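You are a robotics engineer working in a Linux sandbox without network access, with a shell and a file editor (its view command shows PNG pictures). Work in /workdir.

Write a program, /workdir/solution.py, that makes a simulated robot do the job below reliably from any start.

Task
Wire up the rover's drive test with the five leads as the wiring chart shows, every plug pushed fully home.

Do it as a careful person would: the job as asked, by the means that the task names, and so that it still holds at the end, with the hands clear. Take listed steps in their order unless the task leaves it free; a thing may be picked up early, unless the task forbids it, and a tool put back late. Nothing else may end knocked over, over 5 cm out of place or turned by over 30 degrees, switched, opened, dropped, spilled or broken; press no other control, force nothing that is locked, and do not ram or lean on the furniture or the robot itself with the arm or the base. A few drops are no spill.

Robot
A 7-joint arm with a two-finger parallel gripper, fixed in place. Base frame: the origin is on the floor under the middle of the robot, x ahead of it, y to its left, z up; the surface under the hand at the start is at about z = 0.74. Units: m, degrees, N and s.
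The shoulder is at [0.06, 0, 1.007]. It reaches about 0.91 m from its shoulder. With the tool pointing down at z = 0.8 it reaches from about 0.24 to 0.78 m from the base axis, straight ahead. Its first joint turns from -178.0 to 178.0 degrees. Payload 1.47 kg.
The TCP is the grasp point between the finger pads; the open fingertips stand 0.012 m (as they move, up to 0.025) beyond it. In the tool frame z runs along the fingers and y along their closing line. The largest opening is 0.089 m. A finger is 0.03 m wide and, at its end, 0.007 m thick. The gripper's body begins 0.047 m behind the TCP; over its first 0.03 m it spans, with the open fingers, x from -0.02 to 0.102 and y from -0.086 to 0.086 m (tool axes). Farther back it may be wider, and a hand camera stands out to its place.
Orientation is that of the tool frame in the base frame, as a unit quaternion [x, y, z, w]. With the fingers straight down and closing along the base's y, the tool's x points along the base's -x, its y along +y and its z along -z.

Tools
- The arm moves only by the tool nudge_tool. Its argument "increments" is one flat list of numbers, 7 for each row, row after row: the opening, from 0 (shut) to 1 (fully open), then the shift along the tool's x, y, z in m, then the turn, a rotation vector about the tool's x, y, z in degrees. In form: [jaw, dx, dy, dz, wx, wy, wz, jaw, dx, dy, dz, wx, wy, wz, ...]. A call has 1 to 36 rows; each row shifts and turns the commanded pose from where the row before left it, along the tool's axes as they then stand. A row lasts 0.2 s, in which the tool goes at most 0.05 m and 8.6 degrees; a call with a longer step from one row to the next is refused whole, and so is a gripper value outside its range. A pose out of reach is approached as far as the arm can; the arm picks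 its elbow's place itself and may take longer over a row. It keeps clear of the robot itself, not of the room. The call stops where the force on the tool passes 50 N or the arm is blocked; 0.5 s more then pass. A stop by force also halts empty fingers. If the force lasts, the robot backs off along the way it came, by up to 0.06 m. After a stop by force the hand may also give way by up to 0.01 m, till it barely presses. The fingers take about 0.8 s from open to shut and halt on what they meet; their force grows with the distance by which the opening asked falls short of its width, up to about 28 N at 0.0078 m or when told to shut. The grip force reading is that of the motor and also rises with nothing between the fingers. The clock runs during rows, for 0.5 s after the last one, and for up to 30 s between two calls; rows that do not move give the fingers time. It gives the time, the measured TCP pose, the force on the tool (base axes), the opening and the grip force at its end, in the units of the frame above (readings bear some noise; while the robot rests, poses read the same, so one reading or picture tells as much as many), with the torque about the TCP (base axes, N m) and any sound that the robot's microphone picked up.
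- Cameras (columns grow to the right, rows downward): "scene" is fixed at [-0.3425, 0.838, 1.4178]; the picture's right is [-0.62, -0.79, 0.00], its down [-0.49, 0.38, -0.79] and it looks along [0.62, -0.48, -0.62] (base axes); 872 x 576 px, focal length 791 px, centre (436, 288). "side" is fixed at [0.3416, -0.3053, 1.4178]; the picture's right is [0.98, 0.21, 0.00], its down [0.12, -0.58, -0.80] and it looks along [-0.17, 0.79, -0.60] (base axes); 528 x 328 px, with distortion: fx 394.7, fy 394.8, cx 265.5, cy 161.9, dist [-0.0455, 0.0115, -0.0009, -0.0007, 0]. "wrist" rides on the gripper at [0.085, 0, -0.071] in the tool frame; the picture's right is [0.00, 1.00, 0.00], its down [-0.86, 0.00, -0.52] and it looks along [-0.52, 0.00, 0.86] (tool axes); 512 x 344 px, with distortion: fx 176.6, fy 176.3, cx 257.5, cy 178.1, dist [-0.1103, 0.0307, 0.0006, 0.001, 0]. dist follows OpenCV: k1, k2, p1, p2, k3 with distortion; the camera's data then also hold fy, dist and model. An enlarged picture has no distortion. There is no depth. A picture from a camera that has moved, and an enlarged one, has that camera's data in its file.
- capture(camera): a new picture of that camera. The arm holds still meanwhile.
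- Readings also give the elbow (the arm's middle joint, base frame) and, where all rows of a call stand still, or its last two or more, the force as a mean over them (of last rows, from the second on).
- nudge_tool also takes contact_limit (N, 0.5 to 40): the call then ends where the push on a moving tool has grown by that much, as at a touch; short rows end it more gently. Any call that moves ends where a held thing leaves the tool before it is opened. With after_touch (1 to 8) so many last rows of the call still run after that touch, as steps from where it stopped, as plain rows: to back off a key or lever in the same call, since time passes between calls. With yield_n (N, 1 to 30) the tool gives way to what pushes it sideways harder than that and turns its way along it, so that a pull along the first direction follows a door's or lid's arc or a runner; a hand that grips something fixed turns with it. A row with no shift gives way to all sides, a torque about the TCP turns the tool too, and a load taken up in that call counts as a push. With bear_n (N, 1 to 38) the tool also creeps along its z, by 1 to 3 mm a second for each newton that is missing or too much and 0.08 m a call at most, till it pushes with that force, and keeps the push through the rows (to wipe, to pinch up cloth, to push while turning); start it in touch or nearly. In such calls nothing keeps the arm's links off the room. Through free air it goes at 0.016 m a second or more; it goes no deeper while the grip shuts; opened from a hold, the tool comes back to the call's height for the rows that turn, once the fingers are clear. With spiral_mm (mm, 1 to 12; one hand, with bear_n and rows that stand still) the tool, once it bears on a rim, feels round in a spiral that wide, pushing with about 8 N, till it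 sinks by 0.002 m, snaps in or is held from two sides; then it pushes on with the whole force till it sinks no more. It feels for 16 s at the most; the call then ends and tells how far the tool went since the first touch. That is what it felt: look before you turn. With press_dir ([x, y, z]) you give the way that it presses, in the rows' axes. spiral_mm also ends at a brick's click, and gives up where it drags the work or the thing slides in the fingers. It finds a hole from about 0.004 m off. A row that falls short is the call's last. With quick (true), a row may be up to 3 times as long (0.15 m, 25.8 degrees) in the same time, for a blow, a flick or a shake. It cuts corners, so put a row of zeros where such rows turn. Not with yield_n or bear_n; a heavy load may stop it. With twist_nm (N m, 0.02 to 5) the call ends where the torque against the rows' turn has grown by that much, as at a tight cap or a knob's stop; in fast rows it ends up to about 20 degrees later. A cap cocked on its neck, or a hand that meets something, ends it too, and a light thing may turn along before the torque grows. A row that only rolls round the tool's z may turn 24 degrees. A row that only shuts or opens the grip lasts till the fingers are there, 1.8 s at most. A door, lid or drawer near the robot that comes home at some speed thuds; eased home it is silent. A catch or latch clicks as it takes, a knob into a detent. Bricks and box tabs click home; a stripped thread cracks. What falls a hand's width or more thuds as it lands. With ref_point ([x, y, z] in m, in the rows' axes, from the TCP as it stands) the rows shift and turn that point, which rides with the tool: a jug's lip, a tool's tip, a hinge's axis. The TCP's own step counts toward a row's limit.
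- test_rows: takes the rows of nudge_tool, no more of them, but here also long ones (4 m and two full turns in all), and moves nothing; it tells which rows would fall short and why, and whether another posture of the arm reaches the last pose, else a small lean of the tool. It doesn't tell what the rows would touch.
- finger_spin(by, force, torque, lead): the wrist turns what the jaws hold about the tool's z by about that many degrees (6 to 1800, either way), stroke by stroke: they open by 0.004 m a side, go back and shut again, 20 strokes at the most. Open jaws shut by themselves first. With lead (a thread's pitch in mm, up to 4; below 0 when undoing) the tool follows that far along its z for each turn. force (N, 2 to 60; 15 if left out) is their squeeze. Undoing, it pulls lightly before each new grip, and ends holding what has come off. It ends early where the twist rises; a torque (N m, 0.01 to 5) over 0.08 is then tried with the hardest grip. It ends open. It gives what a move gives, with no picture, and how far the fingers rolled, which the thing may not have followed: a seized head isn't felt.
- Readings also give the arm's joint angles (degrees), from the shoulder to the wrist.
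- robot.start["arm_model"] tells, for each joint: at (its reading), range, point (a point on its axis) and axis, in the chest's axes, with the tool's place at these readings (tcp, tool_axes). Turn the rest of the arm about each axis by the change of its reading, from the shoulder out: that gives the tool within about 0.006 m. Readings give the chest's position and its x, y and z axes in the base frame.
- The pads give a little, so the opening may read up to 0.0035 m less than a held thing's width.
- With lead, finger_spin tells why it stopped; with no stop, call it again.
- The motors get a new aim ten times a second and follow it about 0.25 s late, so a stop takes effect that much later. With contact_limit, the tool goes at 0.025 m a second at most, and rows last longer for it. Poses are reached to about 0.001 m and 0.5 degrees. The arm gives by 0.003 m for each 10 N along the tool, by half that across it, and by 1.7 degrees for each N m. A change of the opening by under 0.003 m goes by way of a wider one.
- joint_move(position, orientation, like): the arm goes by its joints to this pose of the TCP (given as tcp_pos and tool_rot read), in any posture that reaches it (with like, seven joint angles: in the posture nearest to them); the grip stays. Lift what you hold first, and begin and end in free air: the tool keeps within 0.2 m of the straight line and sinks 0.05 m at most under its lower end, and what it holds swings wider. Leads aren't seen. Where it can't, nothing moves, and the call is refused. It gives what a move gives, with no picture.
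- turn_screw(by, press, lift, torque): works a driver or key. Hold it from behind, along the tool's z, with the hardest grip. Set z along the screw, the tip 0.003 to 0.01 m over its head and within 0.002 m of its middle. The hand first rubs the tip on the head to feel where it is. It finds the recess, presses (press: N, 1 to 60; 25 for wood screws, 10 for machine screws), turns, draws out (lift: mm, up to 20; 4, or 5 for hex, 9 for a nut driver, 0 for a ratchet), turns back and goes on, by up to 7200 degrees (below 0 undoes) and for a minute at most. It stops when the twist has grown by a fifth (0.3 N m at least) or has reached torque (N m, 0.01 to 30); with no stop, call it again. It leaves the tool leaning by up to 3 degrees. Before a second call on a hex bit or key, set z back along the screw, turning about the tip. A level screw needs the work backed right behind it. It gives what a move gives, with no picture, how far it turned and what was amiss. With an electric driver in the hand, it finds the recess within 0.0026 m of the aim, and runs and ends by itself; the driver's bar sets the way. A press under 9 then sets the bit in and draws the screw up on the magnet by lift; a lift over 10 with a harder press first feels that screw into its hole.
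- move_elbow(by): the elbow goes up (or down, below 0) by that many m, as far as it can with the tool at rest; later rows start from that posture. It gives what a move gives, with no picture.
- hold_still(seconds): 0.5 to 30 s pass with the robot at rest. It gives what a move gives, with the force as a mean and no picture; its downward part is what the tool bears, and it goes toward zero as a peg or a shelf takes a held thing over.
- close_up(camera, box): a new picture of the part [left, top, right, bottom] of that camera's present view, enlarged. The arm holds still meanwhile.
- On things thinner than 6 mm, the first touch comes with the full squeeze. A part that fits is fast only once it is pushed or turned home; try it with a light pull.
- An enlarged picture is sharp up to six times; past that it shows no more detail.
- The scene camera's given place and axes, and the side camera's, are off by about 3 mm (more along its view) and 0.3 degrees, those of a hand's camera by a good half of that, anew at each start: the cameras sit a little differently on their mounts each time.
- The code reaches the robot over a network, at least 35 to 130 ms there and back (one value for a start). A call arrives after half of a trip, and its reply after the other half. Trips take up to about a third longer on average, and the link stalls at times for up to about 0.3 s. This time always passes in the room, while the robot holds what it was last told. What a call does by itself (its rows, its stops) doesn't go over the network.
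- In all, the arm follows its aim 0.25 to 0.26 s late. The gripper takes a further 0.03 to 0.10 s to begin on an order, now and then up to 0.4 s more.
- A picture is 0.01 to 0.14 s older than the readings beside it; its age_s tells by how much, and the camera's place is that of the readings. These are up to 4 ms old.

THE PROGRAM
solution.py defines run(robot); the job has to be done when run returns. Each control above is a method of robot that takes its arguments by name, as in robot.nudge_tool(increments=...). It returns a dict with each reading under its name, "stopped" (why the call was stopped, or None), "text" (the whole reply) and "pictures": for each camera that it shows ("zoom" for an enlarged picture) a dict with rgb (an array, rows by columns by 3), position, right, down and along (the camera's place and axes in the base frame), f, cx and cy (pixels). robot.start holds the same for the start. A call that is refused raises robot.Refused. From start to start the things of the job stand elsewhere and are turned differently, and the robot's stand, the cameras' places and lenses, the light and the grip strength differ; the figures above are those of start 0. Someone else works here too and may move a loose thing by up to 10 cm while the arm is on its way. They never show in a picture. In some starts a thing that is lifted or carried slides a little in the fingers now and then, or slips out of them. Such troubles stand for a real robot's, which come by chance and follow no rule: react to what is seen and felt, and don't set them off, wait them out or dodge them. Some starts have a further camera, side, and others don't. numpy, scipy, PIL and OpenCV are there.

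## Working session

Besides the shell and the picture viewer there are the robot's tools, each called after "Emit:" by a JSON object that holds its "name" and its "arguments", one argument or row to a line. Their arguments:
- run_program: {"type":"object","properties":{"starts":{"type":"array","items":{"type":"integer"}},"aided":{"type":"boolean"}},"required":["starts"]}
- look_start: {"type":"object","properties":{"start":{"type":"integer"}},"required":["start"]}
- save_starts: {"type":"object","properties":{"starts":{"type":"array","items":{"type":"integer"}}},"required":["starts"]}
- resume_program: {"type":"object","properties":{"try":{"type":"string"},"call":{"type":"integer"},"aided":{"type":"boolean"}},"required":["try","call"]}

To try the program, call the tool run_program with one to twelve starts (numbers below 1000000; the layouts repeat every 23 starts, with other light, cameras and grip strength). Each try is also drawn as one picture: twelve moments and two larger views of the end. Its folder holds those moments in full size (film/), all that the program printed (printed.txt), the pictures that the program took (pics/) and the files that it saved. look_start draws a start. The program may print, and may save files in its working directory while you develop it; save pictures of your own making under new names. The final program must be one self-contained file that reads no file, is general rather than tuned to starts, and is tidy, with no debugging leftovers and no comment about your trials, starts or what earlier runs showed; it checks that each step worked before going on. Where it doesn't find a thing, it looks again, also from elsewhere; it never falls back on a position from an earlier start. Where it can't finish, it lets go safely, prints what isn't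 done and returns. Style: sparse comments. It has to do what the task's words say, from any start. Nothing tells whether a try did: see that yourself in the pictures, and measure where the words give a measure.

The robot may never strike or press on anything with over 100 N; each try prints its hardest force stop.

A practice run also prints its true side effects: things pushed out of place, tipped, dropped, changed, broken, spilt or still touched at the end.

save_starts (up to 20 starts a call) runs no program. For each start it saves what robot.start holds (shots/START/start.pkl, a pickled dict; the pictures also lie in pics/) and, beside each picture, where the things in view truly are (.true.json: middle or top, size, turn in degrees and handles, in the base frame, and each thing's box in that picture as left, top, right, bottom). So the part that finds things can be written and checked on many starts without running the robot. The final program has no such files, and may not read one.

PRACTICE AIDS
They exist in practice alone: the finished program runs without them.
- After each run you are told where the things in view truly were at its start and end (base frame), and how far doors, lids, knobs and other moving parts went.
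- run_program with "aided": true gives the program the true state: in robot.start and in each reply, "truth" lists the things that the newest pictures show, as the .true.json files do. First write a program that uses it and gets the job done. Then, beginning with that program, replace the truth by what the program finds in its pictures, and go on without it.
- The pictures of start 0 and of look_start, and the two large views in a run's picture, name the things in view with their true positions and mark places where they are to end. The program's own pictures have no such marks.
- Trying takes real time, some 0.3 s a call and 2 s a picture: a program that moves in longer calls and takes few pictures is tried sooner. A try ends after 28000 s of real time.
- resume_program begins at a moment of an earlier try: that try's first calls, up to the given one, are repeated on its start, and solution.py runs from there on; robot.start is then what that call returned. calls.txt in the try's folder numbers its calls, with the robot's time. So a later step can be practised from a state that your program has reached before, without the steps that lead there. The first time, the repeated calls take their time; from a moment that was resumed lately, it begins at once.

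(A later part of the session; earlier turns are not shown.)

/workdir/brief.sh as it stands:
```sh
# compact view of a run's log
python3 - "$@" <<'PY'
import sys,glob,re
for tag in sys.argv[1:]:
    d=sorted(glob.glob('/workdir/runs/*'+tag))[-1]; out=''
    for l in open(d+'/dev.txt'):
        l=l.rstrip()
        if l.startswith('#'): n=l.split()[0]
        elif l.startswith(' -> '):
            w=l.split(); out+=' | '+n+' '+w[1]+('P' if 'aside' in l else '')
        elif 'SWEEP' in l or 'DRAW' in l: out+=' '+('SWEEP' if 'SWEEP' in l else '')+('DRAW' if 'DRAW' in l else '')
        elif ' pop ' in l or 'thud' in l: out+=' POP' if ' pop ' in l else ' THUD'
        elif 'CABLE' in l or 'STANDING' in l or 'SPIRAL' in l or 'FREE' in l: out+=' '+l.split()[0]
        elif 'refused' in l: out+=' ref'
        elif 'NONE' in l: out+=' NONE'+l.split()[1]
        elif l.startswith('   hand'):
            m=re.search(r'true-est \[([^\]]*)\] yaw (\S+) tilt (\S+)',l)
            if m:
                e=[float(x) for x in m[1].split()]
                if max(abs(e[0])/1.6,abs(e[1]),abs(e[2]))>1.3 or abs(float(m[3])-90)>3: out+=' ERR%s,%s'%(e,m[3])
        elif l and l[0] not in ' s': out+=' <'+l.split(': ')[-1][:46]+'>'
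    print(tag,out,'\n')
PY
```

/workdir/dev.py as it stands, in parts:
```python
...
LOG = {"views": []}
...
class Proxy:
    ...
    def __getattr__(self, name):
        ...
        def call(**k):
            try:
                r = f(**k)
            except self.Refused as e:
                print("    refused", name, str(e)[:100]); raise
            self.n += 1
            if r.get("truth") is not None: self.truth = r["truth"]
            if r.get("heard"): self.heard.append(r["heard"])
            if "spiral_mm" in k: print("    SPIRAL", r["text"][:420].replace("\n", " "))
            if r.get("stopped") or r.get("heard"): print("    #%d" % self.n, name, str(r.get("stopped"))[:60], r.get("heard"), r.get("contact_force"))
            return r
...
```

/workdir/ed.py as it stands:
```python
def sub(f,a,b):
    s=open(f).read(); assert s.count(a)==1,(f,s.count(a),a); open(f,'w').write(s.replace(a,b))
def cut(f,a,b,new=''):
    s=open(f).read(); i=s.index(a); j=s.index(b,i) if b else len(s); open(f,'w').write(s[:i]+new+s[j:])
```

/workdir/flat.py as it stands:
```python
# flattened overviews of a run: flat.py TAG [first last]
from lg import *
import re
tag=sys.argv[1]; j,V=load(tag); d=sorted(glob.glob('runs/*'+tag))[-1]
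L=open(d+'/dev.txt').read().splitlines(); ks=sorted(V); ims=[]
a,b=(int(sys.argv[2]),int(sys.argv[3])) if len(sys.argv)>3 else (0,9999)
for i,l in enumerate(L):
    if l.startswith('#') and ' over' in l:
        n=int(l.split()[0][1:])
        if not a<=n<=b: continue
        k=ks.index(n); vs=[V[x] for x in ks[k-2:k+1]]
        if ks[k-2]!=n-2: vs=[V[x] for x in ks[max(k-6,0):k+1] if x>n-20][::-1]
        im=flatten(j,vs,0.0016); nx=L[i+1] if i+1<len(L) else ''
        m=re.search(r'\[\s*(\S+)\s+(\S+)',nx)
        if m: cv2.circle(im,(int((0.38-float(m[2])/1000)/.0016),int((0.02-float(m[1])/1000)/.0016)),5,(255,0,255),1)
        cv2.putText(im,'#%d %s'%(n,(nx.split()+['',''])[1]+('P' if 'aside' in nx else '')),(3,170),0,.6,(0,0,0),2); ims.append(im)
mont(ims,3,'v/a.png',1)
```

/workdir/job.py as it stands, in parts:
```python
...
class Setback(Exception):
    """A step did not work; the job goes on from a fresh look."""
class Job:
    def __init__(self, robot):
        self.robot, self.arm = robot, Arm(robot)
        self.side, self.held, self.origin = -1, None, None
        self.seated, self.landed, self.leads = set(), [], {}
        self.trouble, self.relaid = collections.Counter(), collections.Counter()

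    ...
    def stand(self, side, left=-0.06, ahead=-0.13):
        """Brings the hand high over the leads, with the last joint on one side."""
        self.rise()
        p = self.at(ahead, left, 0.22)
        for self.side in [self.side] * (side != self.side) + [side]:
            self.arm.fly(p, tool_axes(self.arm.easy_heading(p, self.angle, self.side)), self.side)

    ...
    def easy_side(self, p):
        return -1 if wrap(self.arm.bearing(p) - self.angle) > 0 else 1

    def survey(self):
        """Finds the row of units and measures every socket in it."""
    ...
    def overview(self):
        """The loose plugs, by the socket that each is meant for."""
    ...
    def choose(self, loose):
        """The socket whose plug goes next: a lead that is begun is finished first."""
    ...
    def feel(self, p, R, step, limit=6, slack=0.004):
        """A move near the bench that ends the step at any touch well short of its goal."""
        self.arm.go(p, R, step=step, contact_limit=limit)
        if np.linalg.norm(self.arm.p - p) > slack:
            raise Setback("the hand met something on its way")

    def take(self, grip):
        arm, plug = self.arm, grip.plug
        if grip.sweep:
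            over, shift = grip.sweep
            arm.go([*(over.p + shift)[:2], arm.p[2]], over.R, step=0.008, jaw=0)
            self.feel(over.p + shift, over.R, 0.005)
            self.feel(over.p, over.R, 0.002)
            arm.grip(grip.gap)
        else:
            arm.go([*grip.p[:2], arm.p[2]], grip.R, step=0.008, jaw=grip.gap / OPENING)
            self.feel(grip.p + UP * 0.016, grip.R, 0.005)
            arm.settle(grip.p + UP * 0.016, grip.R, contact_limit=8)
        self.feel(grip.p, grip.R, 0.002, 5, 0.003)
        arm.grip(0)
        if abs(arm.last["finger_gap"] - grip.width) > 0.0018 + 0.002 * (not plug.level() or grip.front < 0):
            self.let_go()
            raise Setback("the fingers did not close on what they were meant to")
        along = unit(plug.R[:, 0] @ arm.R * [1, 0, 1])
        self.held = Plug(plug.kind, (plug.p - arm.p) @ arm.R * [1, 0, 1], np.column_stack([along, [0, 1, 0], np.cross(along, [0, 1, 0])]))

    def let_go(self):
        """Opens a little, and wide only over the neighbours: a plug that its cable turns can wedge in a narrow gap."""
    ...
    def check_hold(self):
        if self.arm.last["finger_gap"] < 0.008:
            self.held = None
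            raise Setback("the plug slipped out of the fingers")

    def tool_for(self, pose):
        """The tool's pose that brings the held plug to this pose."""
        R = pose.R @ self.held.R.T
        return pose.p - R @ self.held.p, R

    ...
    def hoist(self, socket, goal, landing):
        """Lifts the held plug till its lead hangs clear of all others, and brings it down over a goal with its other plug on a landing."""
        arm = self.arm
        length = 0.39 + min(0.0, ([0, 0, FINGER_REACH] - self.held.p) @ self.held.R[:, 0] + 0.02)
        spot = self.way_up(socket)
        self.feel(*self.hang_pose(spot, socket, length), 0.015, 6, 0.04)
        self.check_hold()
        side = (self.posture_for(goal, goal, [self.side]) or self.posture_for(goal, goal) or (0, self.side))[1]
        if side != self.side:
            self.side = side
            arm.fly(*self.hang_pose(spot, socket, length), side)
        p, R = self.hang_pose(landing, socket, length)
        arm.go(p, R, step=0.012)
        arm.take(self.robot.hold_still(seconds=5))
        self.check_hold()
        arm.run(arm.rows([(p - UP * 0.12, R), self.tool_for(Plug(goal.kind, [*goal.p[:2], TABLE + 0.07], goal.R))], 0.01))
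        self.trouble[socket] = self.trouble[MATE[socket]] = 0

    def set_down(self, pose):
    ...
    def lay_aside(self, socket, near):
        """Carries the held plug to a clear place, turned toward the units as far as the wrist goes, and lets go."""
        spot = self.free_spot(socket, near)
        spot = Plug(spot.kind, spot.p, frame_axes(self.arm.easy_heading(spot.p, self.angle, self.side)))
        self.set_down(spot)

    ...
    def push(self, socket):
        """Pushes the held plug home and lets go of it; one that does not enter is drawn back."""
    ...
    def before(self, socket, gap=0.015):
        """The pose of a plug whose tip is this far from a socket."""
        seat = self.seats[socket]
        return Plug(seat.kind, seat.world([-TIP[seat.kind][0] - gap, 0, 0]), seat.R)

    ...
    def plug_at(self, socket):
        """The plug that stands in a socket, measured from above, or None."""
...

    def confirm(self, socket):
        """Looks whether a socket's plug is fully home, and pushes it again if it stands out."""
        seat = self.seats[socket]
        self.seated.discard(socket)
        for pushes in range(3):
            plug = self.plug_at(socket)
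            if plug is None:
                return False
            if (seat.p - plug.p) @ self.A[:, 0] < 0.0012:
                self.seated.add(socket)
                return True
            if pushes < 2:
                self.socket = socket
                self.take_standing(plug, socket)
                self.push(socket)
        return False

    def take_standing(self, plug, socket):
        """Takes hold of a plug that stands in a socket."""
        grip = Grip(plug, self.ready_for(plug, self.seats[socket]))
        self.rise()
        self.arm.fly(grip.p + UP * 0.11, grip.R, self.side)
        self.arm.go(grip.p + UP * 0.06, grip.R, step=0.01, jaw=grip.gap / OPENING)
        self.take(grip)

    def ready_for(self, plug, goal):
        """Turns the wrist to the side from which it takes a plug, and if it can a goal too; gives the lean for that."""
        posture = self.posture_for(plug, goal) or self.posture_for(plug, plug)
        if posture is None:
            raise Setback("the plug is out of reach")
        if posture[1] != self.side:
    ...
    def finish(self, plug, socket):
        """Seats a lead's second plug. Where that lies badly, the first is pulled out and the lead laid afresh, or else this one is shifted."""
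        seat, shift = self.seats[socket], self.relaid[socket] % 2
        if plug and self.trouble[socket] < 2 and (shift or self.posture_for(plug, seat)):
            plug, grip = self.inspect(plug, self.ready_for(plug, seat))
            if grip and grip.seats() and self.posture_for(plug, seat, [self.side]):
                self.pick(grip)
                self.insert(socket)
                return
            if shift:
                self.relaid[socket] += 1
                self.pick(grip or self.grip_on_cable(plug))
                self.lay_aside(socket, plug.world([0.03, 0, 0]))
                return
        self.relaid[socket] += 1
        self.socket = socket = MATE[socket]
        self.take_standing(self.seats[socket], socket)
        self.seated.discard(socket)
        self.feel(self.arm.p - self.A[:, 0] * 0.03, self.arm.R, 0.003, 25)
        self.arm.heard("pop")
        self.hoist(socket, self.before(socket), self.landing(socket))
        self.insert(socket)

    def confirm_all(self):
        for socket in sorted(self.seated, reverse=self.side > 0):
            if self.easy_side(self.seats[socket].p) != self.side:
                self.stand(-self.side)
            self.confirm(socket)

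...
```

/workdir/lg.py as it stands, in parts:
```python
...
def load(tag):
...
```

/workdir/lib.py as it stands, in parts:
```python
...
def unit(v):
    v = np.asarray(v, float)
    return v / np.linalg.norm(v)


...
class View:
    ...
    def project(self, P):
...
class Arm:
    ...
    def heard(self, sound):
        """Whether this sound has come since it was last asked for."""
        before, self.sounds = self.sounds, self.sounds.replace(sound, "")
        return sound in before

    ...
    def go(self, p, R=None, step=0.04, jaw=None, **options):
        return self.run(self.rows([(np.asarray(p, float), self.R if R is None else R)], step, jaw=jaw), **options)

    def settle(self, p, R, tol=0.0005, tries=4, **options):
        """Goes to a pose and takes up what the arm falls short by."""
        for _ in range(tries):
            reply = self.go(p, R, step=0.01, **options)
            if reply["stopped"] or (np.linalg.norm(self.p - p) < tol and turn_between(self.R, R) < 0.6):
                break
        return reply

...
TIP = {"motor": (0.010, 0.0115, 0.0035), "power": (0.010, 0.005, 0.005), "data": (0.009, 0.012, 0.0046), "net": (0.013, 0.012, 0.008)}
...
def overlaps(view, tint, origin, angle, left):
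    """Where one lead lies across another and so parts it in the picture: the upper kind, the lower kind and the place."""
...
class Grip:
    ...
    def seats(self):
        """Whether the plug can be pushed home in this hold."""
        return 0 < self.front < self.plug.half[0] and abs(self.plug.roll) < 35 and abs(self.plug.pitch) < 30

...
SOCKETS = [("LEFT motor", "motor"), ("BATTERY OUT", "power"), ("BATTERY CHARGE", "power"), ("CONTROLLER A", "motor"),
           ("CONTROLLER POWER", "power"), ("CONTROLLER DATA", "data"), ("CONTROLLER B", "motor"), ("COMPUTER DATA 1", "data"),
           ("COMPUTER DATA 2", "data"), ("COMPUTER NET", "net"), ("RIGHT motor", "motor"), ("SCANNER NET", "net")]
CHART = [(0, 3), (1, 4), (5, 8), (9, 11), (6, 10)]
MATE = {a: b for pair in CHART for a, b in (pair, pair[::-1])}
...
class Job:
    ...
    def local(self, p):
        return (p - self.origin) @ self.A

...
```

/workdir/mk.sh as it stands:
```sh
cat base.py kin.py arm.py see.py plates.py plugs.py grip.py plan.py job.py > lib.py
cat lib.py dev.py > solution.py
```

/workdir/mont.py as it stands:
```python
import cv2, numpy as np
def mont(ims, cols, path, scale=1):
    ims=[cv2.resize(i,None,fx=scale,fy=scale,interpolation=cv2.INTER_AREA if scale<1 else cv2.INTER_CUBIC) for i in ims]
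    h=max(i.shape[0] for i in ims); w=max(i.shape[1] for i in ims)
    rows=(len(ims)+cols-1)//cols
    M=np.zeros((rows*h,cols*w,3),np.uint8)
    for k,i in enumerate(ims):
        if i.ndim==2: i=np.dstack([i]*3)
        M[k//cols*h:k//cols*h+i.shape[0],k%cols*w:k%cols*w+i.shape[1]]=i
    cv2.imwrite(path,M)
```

```bash
cd /workdir && grep -B6 -A4 "left the tool" runs/014_start4/dev.txt | cut -c1-170; grep -B3 -A2 "left the tool\|slipped" runs/011_start2/printed.txt | cut -c1-170; grep -B3 "thud" runs/*/dev.txt | cut -c1-170 | tail -16
```

```text
    #452 nudge_tool None thud [-0.3, -0.3, -0.4]
#457 t694 over 6:(-175,-266,19,0.71) 10:(-99,-313,27,0.82) 1:(-70,46,3,0.79) 4:(-112,-12,19,0.87) 5:(-135,4,67,0.86) 8:(-58,-141,19,0.81) 11:(-79,-379,-37,0.74)
 -> 10 RIGHT motor aside motor [ -70.  -282.6    6.5] y-6 p0 r0 s0.00
   lean 8 side 1
   insp #468 motor [ -99.9 -312.5    6.5] y30 p0 r0 s1.00 true-est [ 0.5 -0.4 -0.5] yaw 0 tilt 90 z [0.74, 0.753] gap 27.0 off [0. 0. 0.]  
   closed #475 gap 17.1 [  4.1 122.2 121.6]
    #487 joint_move the held thing left the tool; the commanded pose is now the  thud [0.0, -0.1, 0.0]
#490 t749 over 6:(-236,158,155,0.82) 10:(-126,-70,-125,0.79) 1:(-71,43,-5,0.81) 4:(-111,-12,19,0.85) 5:(-135,3,67,0.88) 8:(-47,-139,-5,0.89) 11:(-118,-369,-45,0.76)
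 -> 6 CONTROLLER B aside motor [-170.   127.8    6.5] y13 p0 r0 s0.00
   lean 8 side 1
   insp #501 motor [-235.1  157.3    6.5] y155 p-0 r0 s0.99 true-est [-1.3 -0.2  0.5] yaw 0 tilt 90 z [0.74, 0.753] gap 27.0 off [0. 0. 0.]  
    #532 nudge_tool stopped in row 1: the force on the tool passed its limit at 50 N (the readings are from af None [-0.3, -0.8, 1.2]
    #533 nudge_tool None pop, pop [0.0, -1.4, -0.4]
   hand #536 gap 2.6 F [0.4 0.3 0.8] q [  13.   104.1 -169.2] true-est [ 30.4 -17.1  34.8] yaw 90 tilt 128 z [0.785, 0.831]
CONTROLLER B: the plug slipped out
#542 t720 over 6:(-74,-164,-37,0.75) 1:(-43,120,27,0.80) 5:(-119,23,59,0.85) 11:(-26,-150,-29,0.82)
 -> 1 BATTERY OUT lean, side (8, -1)
runs/012_start0/dev.txt:    #61 nudge_tool None thud [0.0, 0.0, 1.0]
--
runs/014_start4/dev.txt-   insp #438 net [-187.4 -315.8    8.6] y-82 p-8 r0 s1.00 true-est [-0.4  0.2 -0.4] yaw -0 tilt 82 z [0.738, 0.758] gap 26.0 off [0. 0. 0.]  
runs/014_start4/dev.txt-   closed #446 gap 16.2 [  -0.6  136.1 -116.3]
runs/014_start4/dev.txt-    #449 nudge_tool stopped in row 9: the force on the tool changed by as much a None [-1.0, 0.0, 0.2]
runs/014_start4/dev.txt:    #452 nudge_tool None thud [-0.3, -0.3, -0.4]
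--
runs/014_start4/dev.txt-   lean 8 side 1
runs/014_start4/dev.txt-   insp #468 motor [ -99.9 -312.5    6.5] y30 p0 r0 s1.00 true-est [ 0.5 -0.4 -0.5] yaw 0 tilt 90 z [0.74, 0.753] gap 27.0 off [0. 0. 0.]  
runs/014_start4/dev.txt-   closed #475 gap 17.1 [  4.1 122.2 121.6]
runs/014_start4/dev.txt:    #487 joint_move the held thing left the tool; the commanded pose is now the  thud [0.0, -0.1, 0.0]
--
runs/014_start4/dev.txt-   lean 8 side 1
runs/014_start4/dev.txt-   insp #501 motor [-235.1  157.3    6.5] y155 p-0 r0 s0.99 true-est [-1.3 -0.2  0.5] yaw 0 tilt 90 z [0.74, 0.753] gap 27.0 off [0. 0. 0.]  
runs/014_start4/dev.txt-   closed #509 gap 17.2 [  2.9 124.2  54.5]
runs/014_start4/dev.txt:    #515 joint_move None thud [0.3, 0.8, -0.6]
```

```bash
cd /workdir && python3 - <<'E'
from ed import *
sub('job.py','''        self.arm.go(p, R, step=step, contact_limit=limit)
        if np''','''        self.arm.go(p, R, step=step, contact_limit=limit)
        self.check_hold()
        if np''')
sub('job.py','''        if self.arm.last["finger_gap"] < 0.008:
            self.held = None
''','''        if self.held and self.arm.last["finger_gap"] < self.least_gap:
''')
sub('job.py','''        along = unit(plug.R[:, 0] @ arm.R * [1, 0, 1])
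''','''        along, self.least_gap = unit(plug.R[:, 0] @ arm.R * [1, 0, 1]), arm.last["finger_gap"] - 0.0035
''')
sub('job.py','''0.015, 6, 0.04)
        self.check_hold()
''','''0.015, 6, 0.04)
''')
sub('job.py','''        arm.go(p, R, step=0.012)
        arm.take(''','''        arm.go(p, R, step=0.012)
        self.check_hold()
        arm.take(''')
sub('job.py','''goal.R))], 0.01))
''','''goal.R))], 0.01))
        self.check_hold()
''')
cut('job.py','    def confirm(self','    def take_standing','''    def confirm(self, socket):
        """Looks whether a socket's plug is fully home; pushes it again if it stands out, and at last pulls it out."""
        self.socket = socket
        self.seated.discard(socket)
        self.unsure.add(socket)
        for allowed in (0.0009, 0.0009, 0.0015):
            plug = self.plug_at(socket)
            if plug is None:
                break
            out = (self.seats[socket].p - plug.p) @ self.A[:, 0]
            if out < allowed:
                self.seated.add(socket)
                break
            self.take_standing(plug, socket)
            if allowed > 0.001:
                self.pull_out(socket)
                raise Setback("the plug does not go home")
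            self.arm.settle(*self.tool_for(self.before(socket, out - TIP[plug.kind][0])), contact_limit=8)
            self.push(socket)
        self.unsure.discard(socket)
        return socket in self.seated

    def pull_out(self, socket):
        self.seated.discard(socket)
        self.unsure.add(socket)
        self.feel(self.arm.p - self.A[:, 0] * 0.03, self.arm.R, 0.003, 25)
        self.unsure.discard(socket)
        self.arm.heard("pop")

''')
sub('job.py','''        self.seated.discard(socket)
        self.feel(self.arm.p - self.A[:, 0] * 0.03, self.arm.R, 0.003, 25)
        self.arm.heard("pop")
        self.hoist''','''        self.pull_out(socket)
        self.hoist''')
sub('job.py','''        seat, shift = self.seats[socket], self.relaid[socket] % 2
''','''        seat, shift = self.seats[socket], self.relaid[socket] % 2
        if plug is None and self.confirm(socket):
            return
''')
cut('job.py','    def confirm_all(self):',None,'''    def confirm_unsure(self):
        for socket in sorted(self.unsure, reverse=self.side > 0):
            if self.easy_side(self.seats[socket].p) != self.side:
                self.stand(-self.side)
            self.confirm(socket)

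    def step(self):
        """Seats one more plug; true once all ten have been seen to be home."""
        if self.arm.heard("pop") or len(self.seated) == 10:
            self.unsure |= self.seated
        self.confirm_unsure()
        if len(self.seated) == 10:
            return "pop" not in self.arm.sounds
        self.socket = None
        loose = self.overview()
        self.socket = socket = self.choose(loose)
        (self.finish if MATE[socket] in self.seated else self.begin)(loose.get(socket), socket)
        return False

    def work(self):
        self.survey()
        for _ in range(40):
            try:
                if self.step():
                    return
            except (Setback, self.robot.Refused) as why:
                print(why if self.socket is None else f"{SOCKETS[self.socket][0]}: {why}")
                self.trouble[self.socket] += 1
                if self.held:
                    self.lay_aside(self.socket, self.arm.p)


def run(robot):
    job = Job(robot)
    try:
        job.work()
    except (Setback, robot.Refused) as why:
        print(why)
    if job.held:
        job.let_go()
    job.stand(job.side)
    missing = [SOCKETS[s][0] for pair in CHART for s in pair if s not in job.seated]
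    print("Not plugged in: " + ", ".join(missing) if missing else "All ten plugs are home.")
''')
sub('job.py','''        self.side, self.held, self.origin = -1, None, None
        self.seated, self.landed, self.leads = set(), [], {}''','''        self.side, self.held, self.socket = -1, None, None
        self.seated, self.unsure, self.landed, self.leads = set(), set(), [], {}''')
sub('dev.py','''            self.n += 1
''','''            self.n += 1
            if "joint angles" in r: LOG.setdefault("q", {})[self.n] = (name, r["joint angles"], r["tcp_pos"], r["elbow"], r["contact_force"], r["finger_gap"])
''')
E
sh mk.sh; python3 t2.py | grep -c .
```

```text
23
```

Emit:
{"name": "run_program", "arguments": {
  "starts": [30,33,35,39,43,45],
  "aided": true
}}

```text
start 30: the program ran to its end; ended at 1149 s after 688 calls; force stops 0; side effects: none; picture: runs/023_start30/film.png
truly, at the start (base frame, m): yellow motor lead middle [0.229, 0.513, 0.744]; yellow motor plug middle [0.249, 0.623, 0.746], turned -33.0 degrees; yellow motor plug middle [0.324, 0.573, 0.746], turned -33.0 degrees; red power lead middle [0.263, 0.442, 0.744]; red power plug middle [0.34, 0.518, 0.747], turned -71.0 degrees; red power plug middle [0.379, 0.438, 0.746], turned -72.0 degrees; white data lead middle [0.4, 0.358, 0.743]; white data plug middle [0.447, 0.459, 0.746], turned -49.0 degrees; white data plug middle [0.506, 0.391, 0.746], turned -49.0 degrees; blue network lead middle [0.436, 0.185, 0.742]; blue network plug middle [0.481, 0.289, 0.746], turned -47.0 degrees; blue network plug middle [0.543, 0.224, 0.746], turned -47.0 degrees; yellow motor lead middle [0.647, 0.072, 0.743]; yellow motor plug middle [0.635, 0.184, 0.746], turned -18.0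 degrees; yellow motor plug middle [0.721, 0.156, 0.746], turned -18.0 degrees
truly, at the end (base frame, m): yellow motor lead middle [0.287, 0.546, 0.755]; yellow motor plug middle [0.269, 0.687, 0.772], turned -45.0 degrees; yellow motor plug middle [0.425, 0.531, 0.772], turned -45.0 degrees; red power lead middle [0.333, 0.489, 0.755]; red power plug middle [0.333, 0.621, 0.773], turned -44.0 degrees; red power plug middle [0.458, 0.498, 0.771], turned -45.0 degrees; white data lead middle [0.485, 0.336, 0.755]; white data plug middle [0.49, 0.465, 0.772], turned -45.0 degrees; white data plug middle [0.612, 0.343, 0.772], turned -45.0 degrees; blue network lead middle [0.639, 0.182, 0.755]; blue network plug middle [0.646, 0.312, 0.772], turned -45.0 degrees; blue network plug middle [0.769, 0.189, 0.773], turned -46.0 degrees; yellow motor lead middle [0.558, 0.286, 0.759]; yellow motor plug middle [0.523, 0.433, 0.772], turned -45.0 degrees; yellow motor plug middle [0.704, 0.252, 0.771], turned -45.0 degrees; wiring chart middle [0.645, 0.718, 0.873], turned -49.0 degrees
COMPUTER NET: the tip did not enter
CONTROLLER POWER: the hand met something on its way
CONTROLLER POWER: the hand met something on its way
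All ten plugs are home.

start 33: the program ran to its end; ended at 909 s after 551 calls; force stops 0; side effects: none; picture: runs/023_start33/film.png
truly, at the start (base frame, m): yellow motor lead middle [0.155, 0.466, 0.744]; yellow motor plug middle [0.165, 0.575, 0.746], turned -30.0 degrees; yellow motor plug middle [0.243, 0.538, 0.746], turned -29.0 degrees; red power lead middle [0.178, 0.474, 0.743]; red power plug middle [0.234, 0.574, 0.746], turned -55.0 degrees; red power plug middle [0.284, 0.497, 0.746], turned -48.0 degrees; white data lead middle [0.297, 0.332, 0.743]; white data plug middle [0.316, 0.435, 0.746], turned -27.0 degrees; white data plug middle [0.396, 0.395, 0.746], turned -27.0 degrees; blue network lead middle [0.354, 0.205, 0.743]; blue network plug middle [0.352, 0.318, 0.746], turned -21.0 degrees; blue network plug middle [0.432, 0.287, 0.746], turned -23.0 degrees; yellow motor lead middle [0.399, 0.155, 0.744]; yellow motor plug middle [0.481, 0.233, 0.747], turned -69.0 degrees; yellow motor plug middle [0.51, 0.148, 0.746], turned -71.0 degrees
truly, at the end (base frame, m): yellow motor lead middle [0.18, 0.582, 0.755]; yellow motor plug middle [0.163, 0.722, 0.772], turned -45.0 degrees; yellow motor plug middle [0.319, 0.566, 0.772], turned -46.0 degrees; red power lead middle [0.222, 0.528, 0.755]; red power plug middle [0.227, 0.657, 0.772], turned -45.0 degrees; red power plug middle [0.352, 0.533, 0.772], turned -45.0 degrees; white data lead middle [0.372, 0.38, 0.755]; white data plug middle [0.384, 0.5, 0.772], turned -45.0 degrees; white data plug middle [0.506, 0.379, 0.772], turned -45.0 degrees; blue network lead middle [0.533, 0.218, 0.755]; blue network plug middle [0.54, 0.348, 0.772], turned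 -45.0 degrees; blue network plug middle [0.663, 0.225, 0.772], turned -45.0 degrees; yellow motor lead middle [0.453, 0.321, 0.761]; yellow motor plug middle [0.417, 0.468, 0.772], turned -45.0 degrees; yellow motor plug middle [0.598, 0.287, 0.772], turned -45.0 degrees; wiring chart middle [0.635, 0.588, 0.873], turned -50.0 degrees
RIGHT motor: the hand met something on its way
CONTROLLER B: the hand met something on its way
All ten plugs are home.

start 35: the program ran to its end; ended at 883 s after 540 calls; force stops 0; side effects: none; picture: runs/023_start35/film.png
truly, at the start (base frame, m): yellow motor lead middle [0.108, 0.53, 0.743]; yellow motor plug middle [0.157, 0.631, 0.746], turned -50.0 degrees; yellow motor plug middle [0.216, 0.562, 0.746], turned -50.0 degrees; red power lead middle [0.26, 0.439, 0.743]; red power plug middle [0.304, 0.542, 0.746], turned -47.0 degrees; red power plug middle [0.366, 0.477, 0.746], turned -46.0 degrees; white data lead middle [0.241, 0.344, 0.744]; white data plug middle [0.258, 0.454, 0.747], turned -33.0 degrees; white data plug middle [0.335, 0.406, 0.746], turned -34.0 degrees; blue network lead middle [0.385, 0.258, 0.743]; blue network plug middle [0.454, 0.348, 0.746], turned -61.0 degrees; blue network plug middle [0.498, 0.269, 0.746], turned -61.0 degrees; yellow motor lead middle [0.57, 0.12, 0.743]; yellow motor plug middle [0.601, 0.228, 0.746], turned -39.0 degrees; yellow motor plug middle [0.67, 0.171, 0.746], turned -39.0 degrees
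truly, at the end (base frame, m): yellow motor lead middle [0.215, 0.546, 0.758]; yellow motor plug middle [0.198, 0.687, 0.772], turned -45.0 degrees; yellow motor plug middle [0.355, 0.53, 0.772], turned -45.0 degrees; red power lead middle [0.259, 0.492, 0.755]; red power plug middle [0.263, 0.622, 0.772], turned -45.0 degrees; red power plug middle [0.387, 0.498, 0.772], turned -45.0 degrees; white data lead middle [0.414, 0.336, 0.755]; white data plug middle [0.42, 0.465, 0.772], turned -44.0 degrees; white data plug middle [0.541, 0.343, 0.772], turned -45.0 degrees; blue network lead middle [0.569, 0.182, 0.755]; blue network plug middle [0.575, 0.312, 0.772], turned -45.0 degrees; blue network plug middle [0.698, 0.189, 0.772], turned -45.0 degrees; yellow motor lead middle [0.487, 0.286, 0.762]; yellow motor plug middle [0.453, 0.433, 0.772], turned -45.0 degrees; yellow motor plug middle [0.633, 0.252, 0.772], turned -45.0 degrees; wiring chart middle [0.626, 0.609, 0.873], turned -53.0 degrees
All ten plugs are home.

start 39: the program ran to its end; ended at 793 s after 491 calls; force stops 0; side effects: none; picture: runs/023_start39/film.png
truly, at the start (base frame, m): yellow motor lead middle [0.308, 0.345, 0.744]; yellow motor plug middle [0.295, 0.458, 0.746], turned -16.0 degrees; yellow motor plug middle [0.379, 0.429, 0.747], turned -16.0 degrees; red power lead middle [0.35, 0.404, 0.743]; red power plug middle [0.408, 0.501, 0.746], turned -54.0 degrees; red power plug middle [0.459, 0.426, 0.746], turned -51.0 degrees; white data lead middle [0.423, 0.268, 0.744]; white data plug middle [0.466, 0.368, 0.746], turned -45.0 degrees; white data plug middle [0.527, 0.31, 0.747], turned -47.0 degrees; blue network lead middle [0.509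, 0.226, 0.743]; blue network plug middle [0.591, 0.304, 0.746], turned -69.0 degrees; blue network plug middle [0.622, 0.22, 0.746], turned -70.0 degrees; yellow motor lead middle [0.683, 0.048, 0.743]; yellow motor plug middle [0.683, 0.161, 0.746], turned -23.0 degrees; yellow motor plug middle [0.766, 0.125, 0.746], turned -23.0 degrees
truly, at the end (base frame, m): yellow motor lead middle [0.321, 0.511, 0.755]; yellow motor plug middle [0.305, 0.651, 0.772], turned -45.0 degrees; yellow motor plug middle [0.461, 0.495, 0.772], turned -45.0 degrees; red power lead middle [0.364, 0.458, 0.755]; red power plug middle [0.369, 0.587, 0.772], turned -45.0 degrees; red power plug middle [0.493, 0.462, 0.772], turned -45.0 degrees; white data lead middle [0.52, 0.301, 0.755]; white data plug middle [0.526, 0.43, 0.772], turned -45.0 degrees; white data plug middle [0.647, 0.308, 0.772], turned -45.0 degrees; blue network lead middle [0.674, 0.147, 0.756]; blue network plug middle [0.681, 0.277, 0.772], turned -45.0 degrees; blue network plug middle [0.804, 0.154, 0.773], turned -45.0 degrees; yellow motor lead middle [0.594, 0.251, 0.76]; yellow motor plug middle [0.559, 0.397, 0.772], turned -45.0 degrees; yellow motor plug middle [0.74, 0.216, 0.772], turned -45.0 degrees; wiring chart middle [0.706, 0.665, 0.873], turned -46.0 degrees
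All ten plugs are home.

start 43: the program ran to its end; ended at 834 s after 504 calls; force stops 0; side effects: none; picture: runs/023_start43/film.png
truly, at the start (base frame, m): yellow motor lead middle [0.028, 0.653, 0.743]; yellow motor plug middle [0.116, 0.723, 0.746], turned -75.0 degrees; yellow motor plug middle [0.14, 0.637, 0.746], turned -75.0 degrees; red power lead middle [0.131, 0.539, 0.743]; red power plug middle [0.205, 0.623, 0.746], turned -65.0 degrees; red power plug middle [0.243, 0.541, 0.746], turned -65.0 degrees; white data lead middle [0.332, 0.408, 0.744]; white data plug middle [0.324, 0.517, 0.746], turned -20.0 degrees; white data plug middle [0.41, 0.492, 0.746], turned -20.0 degrees; blue network lead middle [0.358, 0.337, 0.743]; blue network plug middle [0.429, 0.424, 0.747], turned -64.0 degrees; blue network plug middle [0.473, 0.343, 0.746], turned -64.0 degrees; yellow motor lead middle [0.426, 0.214, 0.743]; yellow motor plug middle [0.504, 0.294, 0.746], turned -68.0 degrees; yellow motor plug middle [0.538, 0.21, 0.746], turned -68.0 degrees
truly, at the end (base frame, m): yellow motor lead middle [0.179, 0.653, 0.758]; yellow motor plug middle [0.163, 0.793, 0.772], turned -45.0 degrees; yellow motor plug middle [0.319, 0.637, 0.772], turned -45.0 degrees; red power lead middle [0.223, 0.599, 0.755]; red power plug middle [0.227, 0.728, 0.772], turned -45.0 degrees; red power plug middle [0.352, 0.604, 0.772], turned -45.0 degrees; white data lead middle [0.378, 0.443, 0.755]; white data plug middle [0.384, 0.571, 0.772], turned -45.0 degrees; white data plug middle [0.506, 0.45, 0.772], turned -45.0 degrees; blue network lead middle [0.533, 0.288, 0.755]; blue network plug middle [0.54, 0.418, 0.772],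 turned -44.0 degrees; blue network plug middle [0.663, 0.295, 0.772], turned -45.0 degrees; yellow motor lead middle [0.452, 0.393, 0.762]; yellow motor plug middle [0.417, 0.539, 0.772], turned -45.0 degrees; yellow motor plug middle [0.598, 0.358, 0.772], turned -45.0 degrees; wiring chart middle [0.614, 0.744, 0.873], turned -47.0 degrees
All ten plugs are home.

start 45: the program ran to its end; ended at 988 s after 590 calls; force stops 0; side effects: none; picture: runs/023_start45/film.png
truly, at the start (base frame, m): yellow motor lead middle [0.111, 0.656, 0.743]; yellow motor plug middle [0.178, 0.746, 0.746], turned -60.0 degrees; yellow motor plug middle [0.223, 0.668, 0.746], turned -60.0 degrees; red power lead middle [0.211, 0.457, 0.744]; red power plug middle [0.269, 0.552, 0.746], turned -54.0 degrees; red power plug middle [0.321, 0.481, 0.746], turned -55.0 degrees; white data lead middle [0.23, 0.491, 0.743]; white data plug middle [0.248, 0.593, 0.746], turned -43.0 degrees; white data plug middle [0.335, 0.55, 0.746], turned -37.0 degrees; blue network lead middle [0.374, 0.299, 0.744]; blue network plug middle [0.38, 0.415, 0.746], turned -24.0 degrees; blue network plug middle [0.442, 0.378, 0.747], turned -14.0 degrees; yellow motor lead middle [0.465, 0.266, 0.744]; yellow motor plug middle [0.522, 0.364, 0.746], turned -52.0 degrees; yellow motor plug middle [0.574, 0.29, 0.746], turned -54.0 degrees
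truly, at the end (base frame, m): yellow motor lead middle [0.18, 0.652, 0.757]; yellow motor plug middle [0.163, 0.793, 0.772], turned -45.0 degrees; yellow motor plug middle [0.319, 0.637, 0.772], turned -45.0 degrees; red power lead middle [0.223, 0.598, 0.756]; red power plug middle [0.227, 0.728, 0.772], turned -45.0 degrees; red power plug middle [0.352, 0.604, 0.773], turned -45.0 degrees; white data lead middle [0.379, 0.443, 0.754]; white data plug middle [0.384, 0.571, 0.772], turned -45.0 degrees; white data plug middle [0.506, 0.449, 0.772], turned -45.0 degrees; blue network lead middle [0.532, 0.291, 0.754]; blue network plug middle [0.54, 0.418, 0.772], turned -45.0 degrees; blue network plug middle [0.663, 0.295, 0.772], turned -46.0 degrees; yellow motor lead middle [0.452, 0.392, 0.761]; yellow motor plug middle [0.417, 0.539, 0.772], turned -45.0 degrees; yellow motor plug middle [0.598, 0.358, 0.772], turned -45.0 degrees; wiring chart middle [0.491, 0.814, 0.873], turned -44.0 degrees
COMPUTER NET: the plug is not where it was seen
COMPUTER NET: the plug is not where it was seen
All ten plugs are home.
```

```bash
cd /workdir && sh brief.sh 023_start30 023_start33 023_start35 023_start39 023_start43 023_start45; for s in 30 33 45; do echo "== $s"; grep -B7 -A1 "^[A-Z][A-Z].*: " runs/023_start$s/dev.txt | grep -v "^--" | cut -c1-165; done
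```

```text
023_start30  | #34 11 ERR[0.1, -0.1, -0.3],94 | #77 9 ERR[0.5, 0.0, -2.2],102 SPIRAL <the tip did not enter> FREE | #119 9 | #155 8 | #199 5 | #235 1 ERR[-0.3, 0.2, -0.3],86 SPIRAL | #286 4 SWEEPDRAW <the hand met something on its way> | #306 4 STANDING POP | #352 4 SWEEP <the hand met something on its way> | #368 4 SWEEP STANDING POP | #414 4 ERR[-0.2, -0.2, -2.1],91 | #452 0 | #496 3 | #532 6 | #580 10 STANDING POP ERR[-0.5, 0.2, -1.4],92 | #619 10 ERR[-0.3, 0.4, -0.3],95 <All ten plugs are home.> 

023_start33  | #34 0 | #82 3 | #118 11 | #163 9 | #198 5 | #240 8 | #277 1 | #324 4 | #363 10 SWEEP <the hand met something on its way> | #385 6 SWEEPDRAW <the hand met something on its way> | #407 10 FREE | #445 10 | #487 6 <All ten plugs are home.> 

023_start35  | #34 11 | #79 9 | #119 5 | #167 8 | #207 1 | #253 4 | #293 0 | #337 3 | #376 6 ERR[0.1, -0.2, -4.5],104 SPIRAL | #426 10 STANDING POP | #469 10 <All ten plugs are home.> 

023_start39  | #34 0 | #80 3 | #116 11 | #161 9 | #201 8 | #247 5 | #285 1 | #333 4 | #374 6 | #423 10 <All ten plugs are home.> 

023_start43  | #44 1 | #92 4 | #129 0 ref SPIRAL | #174 3 | #213 11 | #269 9 | #306 5 | #348 8 | #390 6 SWEEP | #434 10 <All ten plugs are home.> 

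023_start45  | #39 11 | #97 9 <the plug is not where it was seen> | #118 9 <the plug is not where it was seen> | #139 9 STANDING POP | #179 9 | #218 1 | #266 4 | #307 5 | #351 8 | #391 0 ref | #435 3 | #472 10 | #518 6 <All ten plugs are home.> 

== 30
   insp #86 net [-183.7 -284.     6.5] y71 p0 r0 s1.00 true-est [ 0.1 -1.  -0.5] yaw -0 tilt 90 z [0.74, 0.753] gap 26.0 off [0. 0. 0.]  
   closed #94 gap 15.8 [  7.5 114.9  72.8]
   hand #103 gap 15.8 F [ 0.8 -0.3  0. ] q [ -5.   92.9 156.3] true-est [ 0.5  0.  -2.2] yaw -0 tilt 102 z [0.758, 0.781]
   short #103 [-16.9   0.1   0.2] F [ 0.8 -0.3  0. ]
    #104 nudge_tool stopped in row 20: the force on the tool changed by as much  None [0.9, 0.0, -2.3]
    SPIRAL clock: 186.4 tcp_pos: [0.6358, 0.3044, 0.7939] tool_rot: [-0.381, 0.922, -0.007, 0.073] contact_force: [-0.4, -5.7, -2.8] mean force: [-6.05, -5.08, -0.46
   short #105 [-4.1 -0.2  0.2] F [-4.3 -3.7 -2.8]
COMPUTER NET: the tip did not enter
   FREE net [ -70.  -234.     6.5] y0 p0 r0 s0.00
    #269 nudge_tool stopped in row 3: it sank and bears again, or is held from t snap [-0.6, -0.9, -0.3]
   seat 1 #277 [-0.3  0.2  0.1] s1.00 true-est [-0.6  0.3  1. ] yaw -0 tilt 87 z [0.765, 0.781]
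#286 t481 over 0:(-74,245,51,0.87) 3:(-23,173,59,0.89) 6:(-111,-323,27,0.81) 10:(-68,-402,27,0.73) 4:(-103,81,-93,0.67)
 -> 4 CONTROLLER POWER
   lean 8 side -1
   insp #295 power [-104.4   81.1    6.5] y-97 p-0 r0 s0.82 true-est [-0.3  0.7  0.5] yaw -0 tilt 90 z [0.74, 0.753] gap 23.0 off [0. 0. 0.] SWEEP [22.6 22.6  0. ] D
    #300 nudge_tool stopped in row 3: the force on the tool changed by as much a None [0.6, 0.0, 0.1]
CONTROLLER POWER: the hand met something on its way
#306 t511 over 0:(-69,250,43,0.71) 3:(-27,176,43,0.86) 6:(-111,-322,27,0.81) 10:(-68,-401,27,0.73) 4:(-115,75,-101,0.65)
   short #338 [-14.1  -0.2   0.2] F [ 0.9 -0.4  0.1]
    #339 nudge_tool stopped in row 22: the force on the tool changed by as much  snap [-1.1, -0.6, 0.4]
   seat 1 #347 [-0.1  0.1  0.1] s1.00 true-est [-0.6  0.3  1. ] yaw -0 tilt 87 z [0.765, 0.781]
#352 t595 over 0:(-72,243,43,0.74) 3:(-21,175,43,0.89) 6:(-112,-323,27,0.81) 10:(-68,-402,27,0.73) 4:(-131,137,-69,0.68)
 -> 4 CONTROLLER POWER
   lean 8 side -1
   insp #361 power [-135.7  141.1   12.4] y93 p-26 r1 s0.91 true-est [ 0.3 -0.2 -0.4] yaw 89 tilt 63 z [0.736, 0.769] gap 23.2 off [0. 0. 0.] SWEEP [ 6. -0.  0.] 
CONTROLLER POWER: the hand met something on its way
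#368 t613 over 0:(-73,243,43,0.74) 3:(-22,175,43,0.89) 6:(-112,-322,27,0.81) 10:(-68,-402,27,0.73) 4:(-131,137,-61,0.68)
== 33
    #350 nudge_tool stopped in row 21: the force on the tool changed by as much  snap [-0.9, -1.5, -0.6]
   seat 4 #358 [0.2 0.3 0. ] s1.00 true-est [-0.6 -0.5  0. ] yaw -0 tilt 90 z [0.765, 0.779]
#363 t588 over 6:(-138,-280,-13,0.79) 10:(-151,-331,-5,0.64)
 -> 10 RIGHT motor
   lean 8 side 1
   insp #374 motor [-149.5 -329.6    6.5] y-1 p0 r0 s0.85 true-est [-1.1 -0.5  0.5] yaw 0 tilt 90 z [0.74, 0.753] gap 27.0 off [0. 0. 0.] SWEEP [ 8. -0.  0.] 
    #379 nudge_tool stopped in row 6: the force on the tool changed by as much a None [-0.6, 0.2, 3.2]
RIGHT motor: the hand met something on its way
#385 t621 over 6:(-137,-277,-13,0.75) 10:(-147,-332,7,0.66)
 -> 6 CONTROLLER B
   lean 8 side -1
   insp #396 motor [-137.9 -276.9    6.5] y-13 p0 r0 s0.86 true-est [-0.6 -0.3 -0.5] yaw 0 tilt 90 z [0.74, 0.753] gap 27.0 off [0. 0. 0.] SWEEP [-0. 18.  0.] DRAW 1
    #401 nudge_tool stopped in row 3: the force on the tool changed by as much a None [-0.8, 0.8, 1.5]
CONTROLLER B: the hand met something on its way
#407 t657 over 6:(-142,-268,-13,0.82) 10:(-145,-334,-5,0.65)
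== 45
   hand #73 gap 16.2 F [-0.   0.1  0.5] q [ -5.5  90.4 153.2] true-est [ 0.1 -0.   0.1] yaw -0 tilt 88 z [0.765, 0.78]
   short #73 [-17.5   0.2  -0.1] F [-0.   0.1  0.5]
    #74 nudge_tool stopped in row 27: the force on the tool changed by as much  snap [-2.1, -0.4, -0.2]
   seat 11 #82 [0.  0.  0.1] s1.00 true-est [-0.5  0.2  1. ] yaw 0 tilt 88 z [0.765, 0.78]
#97 t171 over 0:(-35,248,-13,0.85) 3:(-59,161,-13,0.86) 6:(-50,-285,35,0.82) 10:(-90,-350,-29,0.76) 1:(-109,46,-13,0.81) 4:(-122,-41,-13,0.81) 5:(-93,91,3,0.83) 8:(-
 -> 9 COMPUTER NET
   lean 8 side 1
COMPUTER NET: the plug is not where it was seen
#118 t206 over 0:(-35,248,-13,0.85) 3:(-59,161,-13,0.86) 6:(-50,-285,35,0.82) 10:(-90,-350,-29,0.76) 1:(-109,46,-13,0.81) 4:(-123,-40,-13,0.81) 5:(-95,91,3,0.83) 8:(
 -> 9 COMPUTER NET
   lean 8 side 1
COMPUTER NET: the plug is not where it was seen
#139 t238 over 0:(-35,248,-13,0.85) 3:(-58,161,-13,0.86) 6:(-50,-285,35,0.82) 10:(-90,-350,-29,0.76) 1:(-109,46,-13,0.81) 4:(-122,-41,-13,0.81) 5:(-93,91,3,0.82) 8:(
```

```bash
cd /workdir && python3 flat.py 023_start30 230 420; cp v/a.png v/b.png; python3 flat.py 023_start33 30 490; cp v/a.png v/c.png;  python3 flat.py 023_start45 30 180; python3 - <<'E'
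import cv2,numpy as np
cv2.imwrite('v/a.png',np.vstack([cv2.imread('v/%s.png'%k) for k in 'bca']))
E
grep "^#97\|^#118\|^#139" runs/023_start45/dev.txt | cut -c150-
```

```text
,91,3,0.83) 8:(-61,1,11,0.86) 9:(-167,-285,163,0.69)
5,91,3,0.83) 8:(-62,0,11,0.85) 9:(-167,-285,163,0.69)
3,91,3,0.82) 8:(-62,-0,11,0.86) 9:(-166,-285,163,0.70)
```

View /workdir/v/a.png

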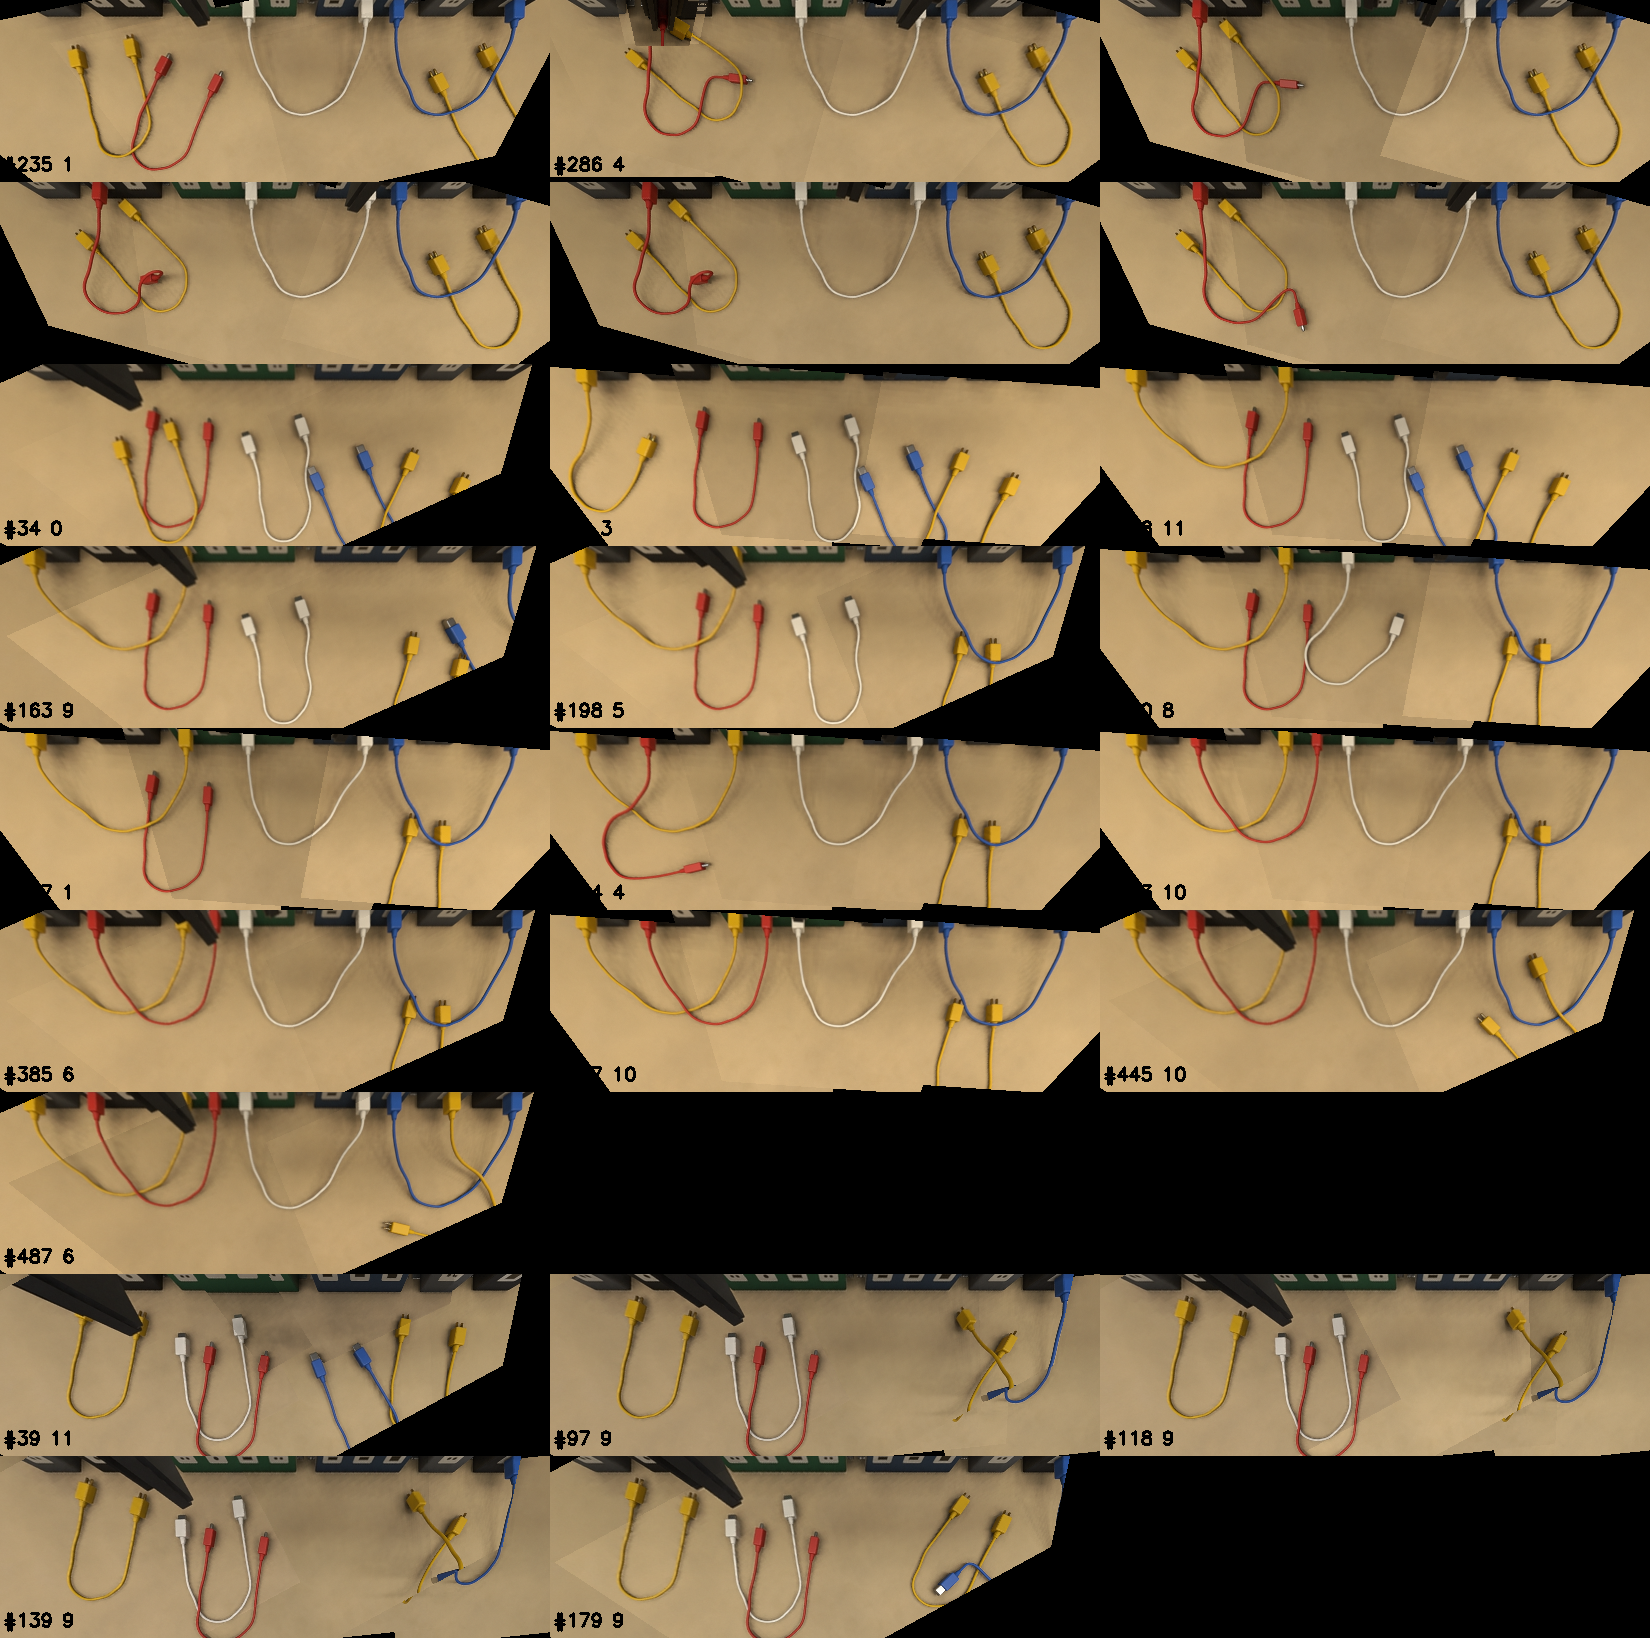

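```bash
cd /workdir && cat > t9.py <<'E'
from lg import *
ims=[]
for tag,n in (a.split(':') for a in sys.argv[1:]):
    j,V=load(tag); n=int(n); ks=[k for k in sorted(V) if n-9<k<=n and V[k].c[2]>1.0]
    print(tag,ks)
    for k in ks:
        v=V[k]; im=v.rgb[...,::-1].copy()
        for u,l,p in overlaps(v,j.tint,j.origin,j.angle,(-0.6,0.5)):
            print('  ',k,u,'over',l,j.local(p)[:2]*1000); cv2.circle(im,tuple(int(x) for x in v.project(p)),9,(255,0,255),1)
        ims.append(im[::-1,::-1])
mont(ims,3,'v/a.png',1)
E
python3 t9.py 023_start30:235 023_start45:39 023_start33:118
```

```text
023_start30 [233, 234, 235]
   233 power over motor [-141.1  151.1]
   233 motor over power [-220.2  173.2]
   234 power over motor [-140.4  151.1]
   235 net over motor [-153.  -358.5]
023_start45 [32, 33, 34, 38, 39]
   32 power over data [-227.2   66.4]
   33 power over data [-225.8   65.7]
   39 power over data [-232.8   65.7]
023_start33 [116, 117, 118]
   116 motor over power [-133.4  148.3]
```

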